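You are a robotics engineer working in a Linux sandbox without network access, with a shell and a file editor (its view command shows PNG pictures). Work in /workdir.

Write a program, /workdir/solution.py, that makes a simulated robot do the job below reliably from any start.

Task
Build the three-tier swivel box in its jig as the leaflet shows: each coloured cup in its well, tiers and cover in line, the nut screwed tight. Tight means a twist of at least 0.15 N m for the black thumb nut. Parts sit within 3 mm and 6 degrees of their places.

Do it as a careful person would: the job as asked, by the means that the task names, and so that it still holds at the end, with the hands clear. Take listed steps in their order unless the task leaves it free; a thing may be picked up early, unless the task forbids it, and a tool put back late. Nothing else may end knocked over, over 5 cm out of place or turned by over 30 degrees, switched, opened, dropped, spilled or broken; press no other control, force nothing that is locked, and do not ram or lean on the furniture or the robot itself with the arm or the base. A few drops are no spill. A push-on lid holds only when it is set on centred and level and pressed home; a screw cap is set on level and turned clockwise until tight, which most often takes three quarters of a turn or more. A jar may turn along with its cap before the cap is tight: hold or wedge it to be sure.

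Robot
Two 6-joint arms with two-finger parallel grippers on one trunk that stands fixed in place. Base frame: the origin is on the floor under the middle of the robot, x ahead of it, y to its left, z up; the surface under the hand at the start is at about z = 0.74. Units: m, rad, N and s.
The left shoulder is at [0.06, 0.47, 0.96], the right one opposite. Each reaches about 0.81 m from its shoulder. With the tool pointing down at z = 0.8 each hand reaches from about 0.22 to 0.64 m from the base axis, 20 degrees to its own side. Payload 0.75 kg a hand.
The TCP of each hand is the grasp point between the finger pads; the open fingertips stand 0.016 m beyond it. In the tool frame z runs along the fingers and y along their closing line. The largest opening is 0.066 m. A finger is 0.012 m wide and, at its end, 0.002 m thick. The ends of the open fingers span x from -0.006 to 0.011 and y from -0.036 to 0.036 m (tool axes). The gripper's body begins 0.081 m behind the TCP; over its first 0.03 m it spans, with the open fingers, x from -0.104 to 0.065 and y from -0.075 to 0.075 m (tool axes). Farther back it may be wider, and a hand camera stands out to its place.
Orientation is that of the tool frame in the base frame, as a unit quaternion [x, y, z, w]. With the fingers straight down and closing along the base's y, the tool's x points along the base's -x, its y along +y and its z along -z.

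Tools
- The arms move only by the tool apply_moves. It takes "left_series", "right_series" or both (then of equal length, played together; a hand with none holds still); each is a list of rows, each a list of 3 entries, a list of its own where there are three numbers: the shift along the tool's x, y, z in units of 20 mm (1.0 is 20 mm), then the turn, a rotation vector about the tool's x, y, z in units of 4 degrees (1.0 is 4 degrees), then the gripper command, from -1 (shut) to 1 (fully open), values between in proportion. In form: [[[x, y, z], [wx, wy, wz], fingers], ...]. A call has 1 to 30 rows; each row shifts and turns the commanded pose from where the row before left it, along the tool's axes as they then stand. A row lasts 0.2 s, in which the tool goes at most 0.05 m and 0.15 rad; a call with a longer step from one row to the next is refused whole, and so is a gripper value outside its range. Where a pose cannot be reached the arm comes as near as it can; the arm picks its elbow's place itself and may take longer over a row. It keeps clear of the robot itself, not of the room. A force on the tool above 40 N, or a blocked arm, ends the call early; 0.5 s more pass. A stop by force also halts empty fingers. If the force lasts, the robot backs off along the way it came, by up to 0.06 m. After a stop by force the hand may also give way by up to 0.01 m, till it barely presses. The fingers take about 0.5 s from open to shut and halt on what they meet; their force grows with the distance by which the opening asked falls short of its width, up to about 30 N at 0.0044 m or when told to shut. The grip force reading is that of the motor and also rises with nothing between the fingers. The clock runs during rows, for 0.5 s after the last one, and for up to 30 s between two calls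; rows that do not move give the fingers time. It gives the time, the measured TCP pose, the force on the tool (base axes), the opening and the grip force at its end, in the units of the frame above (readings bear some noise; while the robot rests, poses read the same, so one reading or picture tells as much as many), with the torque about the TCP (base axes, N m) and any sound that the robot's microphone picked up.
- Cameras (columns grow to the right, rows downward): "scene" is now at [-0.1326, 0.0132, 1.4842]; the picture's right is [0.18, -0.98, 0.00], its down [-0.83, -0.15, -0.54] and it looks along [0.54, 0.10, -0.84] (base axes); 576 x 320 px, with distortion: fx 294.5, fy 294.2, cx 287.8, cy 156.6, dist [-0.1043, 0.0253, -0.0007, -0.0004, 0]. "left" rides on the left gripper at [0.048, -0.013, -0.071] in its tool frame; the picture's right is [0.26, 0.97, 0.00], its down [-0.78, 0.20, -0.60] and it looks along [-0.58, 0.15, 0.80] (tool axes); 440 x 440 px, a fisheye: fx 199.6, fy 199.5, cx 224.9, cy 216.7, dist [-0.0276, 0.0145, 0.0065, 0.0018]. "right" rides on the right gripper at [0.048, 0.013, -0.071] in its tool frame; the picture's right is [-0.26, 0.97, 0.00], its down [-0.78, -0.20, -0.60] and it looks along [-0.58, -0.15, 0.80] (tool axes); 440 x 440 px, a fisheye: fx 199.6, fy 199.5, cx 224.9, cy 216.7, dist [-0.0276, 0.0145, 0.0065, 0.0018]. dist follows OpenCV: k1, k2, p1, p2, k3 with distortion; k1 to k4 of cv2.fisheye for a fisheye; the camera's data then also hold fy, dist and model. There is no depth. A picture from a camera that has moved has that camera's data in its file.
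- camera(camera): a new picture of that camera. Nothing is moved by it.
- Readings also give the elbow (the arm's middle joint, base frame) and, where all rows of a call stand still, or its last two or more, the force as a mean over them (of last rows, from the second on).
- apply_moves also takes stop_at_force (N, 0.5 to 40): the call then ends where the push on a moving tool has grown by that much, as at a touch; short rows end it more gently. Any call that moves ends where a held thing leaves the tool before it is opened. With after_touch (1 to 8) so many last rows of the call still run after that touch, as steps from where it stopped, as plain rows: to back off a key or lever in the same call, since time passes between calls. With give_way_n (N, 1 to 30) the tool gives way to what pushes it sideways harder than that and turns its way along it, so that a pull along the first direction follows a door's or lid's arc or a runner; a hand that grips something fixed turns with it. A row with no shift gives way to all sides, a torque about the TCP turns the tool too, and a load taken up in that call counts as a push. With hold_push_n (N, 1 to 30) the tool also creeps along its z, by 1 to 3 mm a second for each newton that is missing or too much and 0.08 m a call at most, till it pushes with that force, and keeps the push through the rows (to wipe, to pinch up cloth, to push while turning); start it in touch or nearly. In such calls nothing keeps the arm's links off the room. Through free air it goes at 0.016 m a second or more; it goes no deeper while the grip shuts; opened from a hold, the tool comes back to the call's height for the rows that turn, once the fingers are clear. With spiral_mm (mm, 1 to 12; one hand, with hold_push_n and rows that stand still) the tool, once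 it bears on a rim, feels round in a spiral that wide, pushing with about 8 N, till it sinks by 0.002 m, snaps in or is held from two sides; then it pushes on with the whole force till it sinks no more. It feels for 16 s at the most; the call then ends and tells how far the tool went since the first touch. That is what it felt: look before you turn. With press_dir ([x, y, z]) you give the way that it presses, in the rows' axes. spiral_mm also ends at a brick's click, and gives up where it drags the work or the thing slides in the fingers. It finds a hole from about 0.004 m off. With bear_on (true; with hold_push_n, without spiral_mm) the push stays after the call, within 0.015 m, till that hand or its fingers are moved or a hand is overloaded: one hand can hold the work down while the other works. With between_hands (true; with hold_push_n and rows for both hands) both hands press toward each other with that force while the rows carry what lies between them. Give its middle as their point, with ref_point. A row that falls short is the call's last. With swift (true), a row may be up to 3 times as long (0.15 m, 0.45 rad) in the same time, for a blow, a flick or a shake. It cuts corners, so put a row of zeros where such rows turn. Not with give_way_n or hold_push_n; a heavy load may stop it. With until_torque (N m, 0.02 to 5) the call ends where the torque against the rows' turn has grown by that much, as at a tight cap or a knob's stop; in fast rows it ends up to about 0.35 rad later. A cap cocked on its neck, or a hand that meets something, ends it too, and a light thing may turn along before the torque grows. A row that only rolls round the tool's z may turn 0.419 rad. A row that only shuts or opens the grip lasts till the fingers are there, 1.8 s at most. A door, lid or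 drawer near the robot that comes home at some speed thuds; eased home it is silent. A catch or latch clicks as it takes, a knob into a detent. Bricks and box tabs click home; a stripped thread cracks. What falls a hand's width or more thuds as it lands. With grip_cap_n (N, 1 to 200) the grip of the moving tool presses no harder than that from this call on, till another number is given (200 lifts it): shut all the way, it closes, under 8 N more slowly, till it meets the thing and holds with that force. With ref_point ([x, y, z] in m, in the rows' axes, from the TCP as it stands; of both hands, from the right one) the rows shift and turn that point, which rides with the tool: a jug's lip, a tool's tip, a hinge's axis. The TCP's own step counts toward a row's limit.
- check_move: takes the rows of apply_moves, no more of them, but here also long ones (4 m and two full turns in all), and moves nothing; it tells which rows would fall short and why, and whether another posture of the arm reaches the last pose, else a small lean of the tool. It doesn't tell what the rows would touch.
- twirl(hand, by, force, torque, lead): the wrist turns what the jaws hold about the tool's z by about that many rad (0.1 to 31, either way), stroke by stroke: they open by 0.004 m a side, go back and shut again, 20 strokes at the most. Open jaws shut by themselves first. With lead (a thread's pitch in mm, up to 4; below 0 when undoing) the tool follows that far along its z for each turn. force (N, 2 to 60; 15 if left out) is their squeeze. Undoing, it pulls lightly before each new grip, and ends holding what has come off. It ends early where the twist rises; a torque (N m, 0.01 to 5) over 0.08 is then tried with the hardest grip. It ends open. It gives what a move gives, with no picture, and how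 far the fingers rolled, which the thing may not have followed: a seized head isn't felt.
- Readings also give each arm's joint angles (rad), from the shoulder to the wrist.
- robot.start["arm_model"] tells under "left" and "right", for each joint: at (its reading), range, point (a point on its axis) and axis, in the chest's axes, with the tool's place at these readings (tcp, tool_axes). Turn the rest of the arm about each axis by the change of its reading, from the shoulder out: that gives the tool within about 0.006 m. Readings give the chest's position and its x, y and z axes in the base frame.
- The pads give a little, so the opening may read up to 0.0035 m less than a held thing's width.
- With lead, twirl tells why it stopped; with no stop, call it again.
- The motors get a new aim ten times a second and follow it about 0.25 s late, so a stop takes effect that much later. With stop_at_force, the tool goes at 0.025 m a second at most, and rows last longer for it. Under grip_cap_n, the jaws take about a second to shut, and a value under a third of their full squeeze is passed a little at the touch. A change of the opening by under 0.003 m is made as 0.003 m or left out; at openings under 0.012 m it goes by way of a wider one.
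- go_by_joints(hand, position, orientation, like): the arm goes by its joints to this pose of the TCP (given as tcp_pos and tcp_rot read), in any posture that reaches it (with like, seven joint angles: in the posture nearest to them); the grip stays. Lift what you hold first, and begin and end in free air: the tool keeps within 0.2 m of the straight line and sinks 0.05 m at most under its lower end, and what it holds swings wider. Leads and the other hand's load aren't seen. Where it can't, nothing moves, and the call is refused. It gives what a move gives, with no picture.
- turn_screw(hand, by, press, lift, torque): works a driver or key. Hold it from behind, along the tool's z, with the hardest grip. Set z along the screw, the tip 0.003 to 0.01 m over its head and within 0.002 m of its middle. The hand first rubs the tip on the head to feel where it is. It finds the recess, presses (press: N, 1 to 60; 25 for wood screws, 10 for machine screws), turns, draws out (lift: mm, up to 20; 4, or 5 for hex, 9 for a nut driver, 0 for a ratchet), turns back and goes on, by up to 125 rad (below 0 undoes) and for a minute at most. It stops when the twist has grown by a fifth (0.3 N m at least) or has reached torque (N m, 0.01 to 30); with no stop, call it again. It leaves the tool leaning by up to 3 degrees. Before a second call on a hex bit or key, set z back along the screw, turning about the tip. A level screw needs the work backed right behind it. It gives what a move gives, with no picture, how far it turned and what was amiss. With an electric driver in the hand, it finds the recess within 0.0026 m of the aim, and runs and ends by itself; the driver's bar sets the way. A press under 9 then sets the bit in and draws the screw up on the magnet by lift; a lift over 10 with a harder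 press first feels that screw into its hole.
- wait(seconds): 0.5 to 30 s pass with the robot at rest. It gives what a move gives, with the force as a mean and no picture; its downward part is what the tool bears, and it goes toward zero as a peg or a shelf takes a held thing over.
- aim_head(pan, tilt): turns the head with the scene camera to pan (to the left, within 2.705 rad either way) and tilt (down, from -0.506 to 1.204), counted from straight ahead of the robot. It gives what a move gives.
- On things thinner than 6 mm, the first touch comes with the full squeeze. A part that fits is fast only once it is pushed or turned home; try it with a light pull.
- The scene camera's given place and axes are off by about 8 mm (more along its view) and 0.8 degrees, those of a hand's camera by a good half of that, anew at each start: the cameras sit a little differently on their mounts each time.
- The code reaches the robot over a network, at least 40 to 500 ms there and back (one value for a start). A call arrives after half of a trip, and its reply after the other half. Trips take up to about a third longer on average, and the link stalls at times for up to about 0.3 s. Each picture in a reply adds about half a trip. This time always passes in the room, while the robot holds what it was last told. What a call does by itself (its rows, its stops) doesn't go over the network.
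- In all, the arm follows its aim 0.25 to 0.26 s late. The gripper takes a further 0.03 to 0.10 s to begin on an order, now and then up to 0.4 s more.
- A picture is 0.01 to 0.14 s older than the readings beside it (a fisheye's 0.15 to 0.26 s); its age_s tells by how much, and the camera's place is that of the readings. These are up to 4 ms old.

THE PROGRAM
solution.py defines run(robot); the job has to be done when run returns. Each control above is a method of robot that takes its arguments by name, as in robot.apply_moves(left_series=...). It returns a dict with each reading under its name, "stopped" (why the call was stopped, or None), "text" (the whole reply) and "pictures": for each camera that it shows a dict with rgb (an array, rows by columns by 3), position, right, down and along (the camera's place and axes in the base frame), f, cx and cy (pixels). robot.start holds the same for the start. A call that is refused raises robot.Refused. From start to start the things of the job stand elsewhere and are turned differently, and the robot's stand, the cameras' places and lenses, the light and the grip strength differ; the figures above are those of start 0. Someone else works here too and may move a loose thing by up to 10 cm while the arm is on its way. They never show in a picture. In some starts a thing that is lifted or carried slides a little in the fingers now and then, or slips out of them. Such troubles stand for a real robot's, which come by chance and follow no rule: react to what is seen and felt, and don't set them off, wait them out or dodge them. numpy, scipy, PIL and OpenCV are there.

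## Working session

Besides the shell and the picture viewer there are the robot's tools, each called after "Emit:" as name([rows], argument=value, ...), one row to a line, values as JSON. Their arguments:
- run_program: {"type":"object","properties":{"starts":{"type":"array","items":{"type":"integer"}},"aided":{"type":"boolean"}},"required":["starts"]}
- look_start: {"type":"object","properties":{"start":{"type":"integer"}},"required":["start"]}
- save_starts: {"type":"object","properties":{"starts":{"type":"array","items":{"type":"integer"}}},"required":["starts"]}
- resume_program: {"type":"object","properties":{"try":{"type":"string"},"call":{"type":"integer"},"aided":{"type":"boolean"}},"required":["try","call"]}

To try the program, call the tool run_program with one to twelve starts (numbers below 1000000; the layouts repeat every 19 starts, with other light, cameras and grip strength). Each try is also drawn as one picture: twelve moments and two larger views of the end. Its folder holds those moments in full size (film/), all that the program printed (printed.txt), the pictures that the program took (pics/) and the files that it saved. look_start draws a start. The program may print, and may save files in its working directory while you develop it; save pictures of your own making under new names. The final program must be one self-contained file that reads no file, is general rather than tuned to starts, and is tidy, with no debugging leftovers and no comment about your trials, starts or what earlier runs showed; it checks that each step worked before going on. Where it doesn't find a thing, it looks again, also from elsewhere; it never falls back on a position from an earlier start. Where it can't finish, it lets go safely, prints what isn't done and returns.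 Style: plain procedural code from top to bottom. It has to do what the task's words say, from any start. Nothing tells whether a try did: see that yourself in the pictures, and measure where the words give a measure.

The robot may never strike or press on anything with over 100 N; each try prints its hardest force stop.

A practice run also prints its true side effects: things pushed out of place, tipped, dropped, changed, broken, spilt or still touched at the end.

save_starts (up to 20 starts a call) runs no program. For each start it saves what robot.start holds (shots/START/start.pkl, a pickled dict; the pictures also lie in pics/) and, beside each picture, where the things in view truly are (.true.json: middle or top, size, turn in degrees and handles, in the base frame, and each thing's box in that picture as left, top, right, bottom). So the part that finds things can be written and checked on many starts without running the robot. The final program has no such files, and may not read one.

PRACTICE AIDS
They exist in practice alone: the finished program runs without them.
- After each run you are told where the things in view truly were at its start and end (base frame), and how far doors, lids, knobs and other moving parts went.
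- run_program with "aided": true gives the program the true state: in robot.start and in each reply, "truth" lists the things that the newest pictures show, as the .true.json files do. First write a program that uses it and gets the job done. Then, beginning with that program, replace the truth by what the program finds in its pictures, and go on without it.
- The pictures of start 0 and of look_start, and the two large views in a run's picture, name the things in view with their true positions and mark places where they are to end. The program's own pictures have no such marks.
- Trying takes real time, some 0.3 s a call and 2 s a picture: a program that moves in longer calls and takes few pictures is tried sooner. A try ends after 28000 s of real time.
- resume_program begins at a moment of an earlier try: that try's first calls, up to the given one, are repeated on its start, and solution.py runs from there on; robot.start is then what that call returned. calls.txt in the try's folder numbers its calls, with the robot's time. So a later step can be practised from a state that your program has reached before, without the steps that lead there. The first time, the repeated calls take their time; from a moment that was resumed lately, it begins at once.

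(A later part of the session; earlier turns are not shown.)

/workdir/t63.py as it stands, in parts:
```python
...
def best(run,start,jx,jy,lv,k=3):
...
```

View /workdir/v/cups059.png

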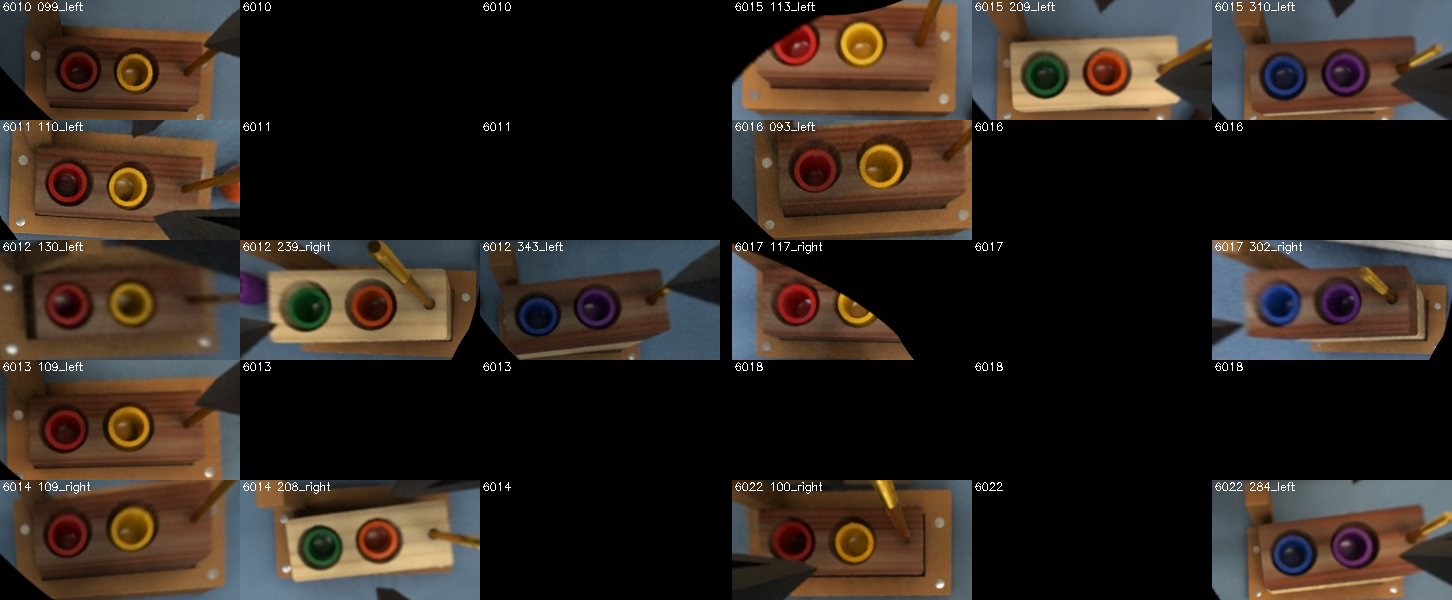

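```bash
cd /workdir && cat > t71.py <<'E'
from t63 import best
import numpy as np, cv2
J={6010:(.5,-.02),6011:(.4,-.02),6012:(.5,-.02),6013:(.5,.03),6014:(.5,-.07),6015:(.45,.03),6016:(.55,-.02),6017:(.45,-.12),6018:(.45,-.12),6022:(.4,-.02)}
miss=[(6010,1),(6010,2),(6011,1),(6011,2),(6013,1),(6013,2),(6014,2),(6016,1),(6016,2),(6017,1),(6018,0),(6018,1),(6018,2),(6022,1)]
T=[]
for s,lv in miss: T+=best("059",s,*J[s],lv)
cv2.imwrite('v/a059.png',np.vstack([np.hstack(T[i:i+6]) for i in range(0,len(T),6)]))
E
time python3 t71.py; cat strip.py
```

```text
import sys, json, glob, numpy as np, cv2
import final as F
def tiles(run, start, jx, jy, lv, lo, hi):
    out = []
    for f in sorted(glob.glob(f"runs/{run}_start{start}/pics/*t.json")):
        n = int(f.split('/')[-1][:3])
        p = json.load(open(f)); pose = F.given_pose(p)
        if not lo <= n <= hi or np.hypot(pose[0, 3] - jx, pose[1, 3] - jy) > 0.2: continue
        xs, ys = np.meshgrid(np.linspace(0.045, -0.045, 120), np.linspace(0.09, -0.09, 240), indexing='ij')
        pts = np.dstack([xs + jx, ys + jy, np.full_like(xs, F.TABLE + F.LEVELS[lv] / 1000)]).reshape(-1, 3)
        top = cv2.remap(cv2.imread(f[:-4] + "png"), np.float32(F.project(p, F.at(F.inv(pose), pts)).reshape(120, 240, 2)), None, cv2.INTER_LINEAR)
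        cv2.putText(top, f"{start} {f.split('/')[-1][:-5]}", (2, 10), 0, 0.36, (255, 255, 255), 1); out.append(top)
    return out
def save(T, out, w=6):
    T += [T[0] * 0] * (-len(T) % w)
    cv2.imwrite(out, np.vstack([np.hstack(T[i:i + w]) for i in range(0, len(T), w)]))
if __name__ == "__main__":
    save(tiles("041", 2005, .5, -.07, 2, 263, 285) + tiles("041", 2009, .45, -.12, 0, 80, 115), "v/a.png")
real	0m14.862s
user	0m14.622s
sys	0m0.249s
```

View /workdir/v/a059.png

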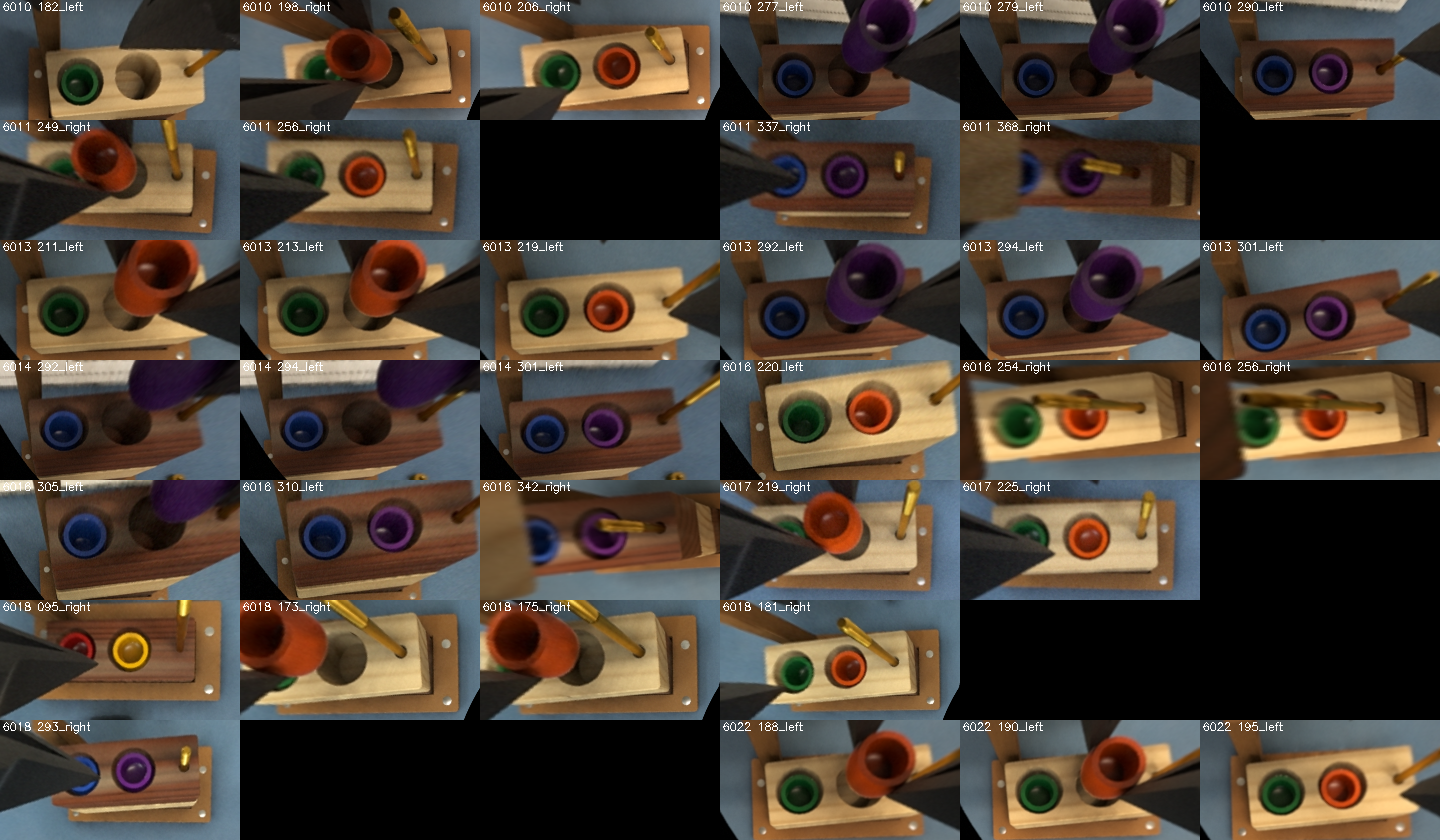

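```bash
cd /workdir && python3 -m py_compile solution.py && grep -nE "^(import|from) " solution.py; echo ---; grep -nEi "open\(|imread|imwrite|pickle|np\.load|np\.save|truth|debug|TODO|start [0-9]|trial" solution.py; echo ---; grep -n "print(" solution.py; echo ---; md5sum solution.py; ls runs/059_start6013; grep -n -i "force" runs/059_start6013/calls.txt | grep -i stop | head -5
```

```text
10:from itertools import product
12:import cv2
13:import numpy as np
14:from scipy.ndimage import gaussian_filter1d
15:from scipy.spatial import ConvexHull
16:from scipy.spatial.distance import cdist
17:from scipy.spatial.transform import Rotation
---
---
703:def footprint(points):
822:                cv2.fillConvexPoly(taken, footprint(at(pose, SHAPES[kind]["body"])), 1)
888:            cv2.polylines(unknown, [footprint(at(part["pose"], SHAPES[part["kind"]]["body"]))], True, 0, 10)
902:        cv2.fillConvexPoly(heights, footprint(body), float(body[:, 2].max()))
1196:                cv2.fillConvexPoly(job["table"].view(np.uint8), footprint(at(pose, SHAPES[part["kind"]]["body"])), 1)
1279:    cv2.fillConvexPoly(job["table"].view(np.uint8), footprint(at(job["jig"], corners(BOARD))), 1)
1960:        print(f"The {arm['hand']} hand is not clear: {trouble}.")
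1977:        print("The box is built and the nut is tight.")
1981:        print(f"Stopped: {trouble}. Not done: {', '.join(left)}.")
---
c8fe20f3e8610eb3318f0614a658ce35  solution.py
calls.txt
film
film.png
pics
printed.txt
solution.py
```

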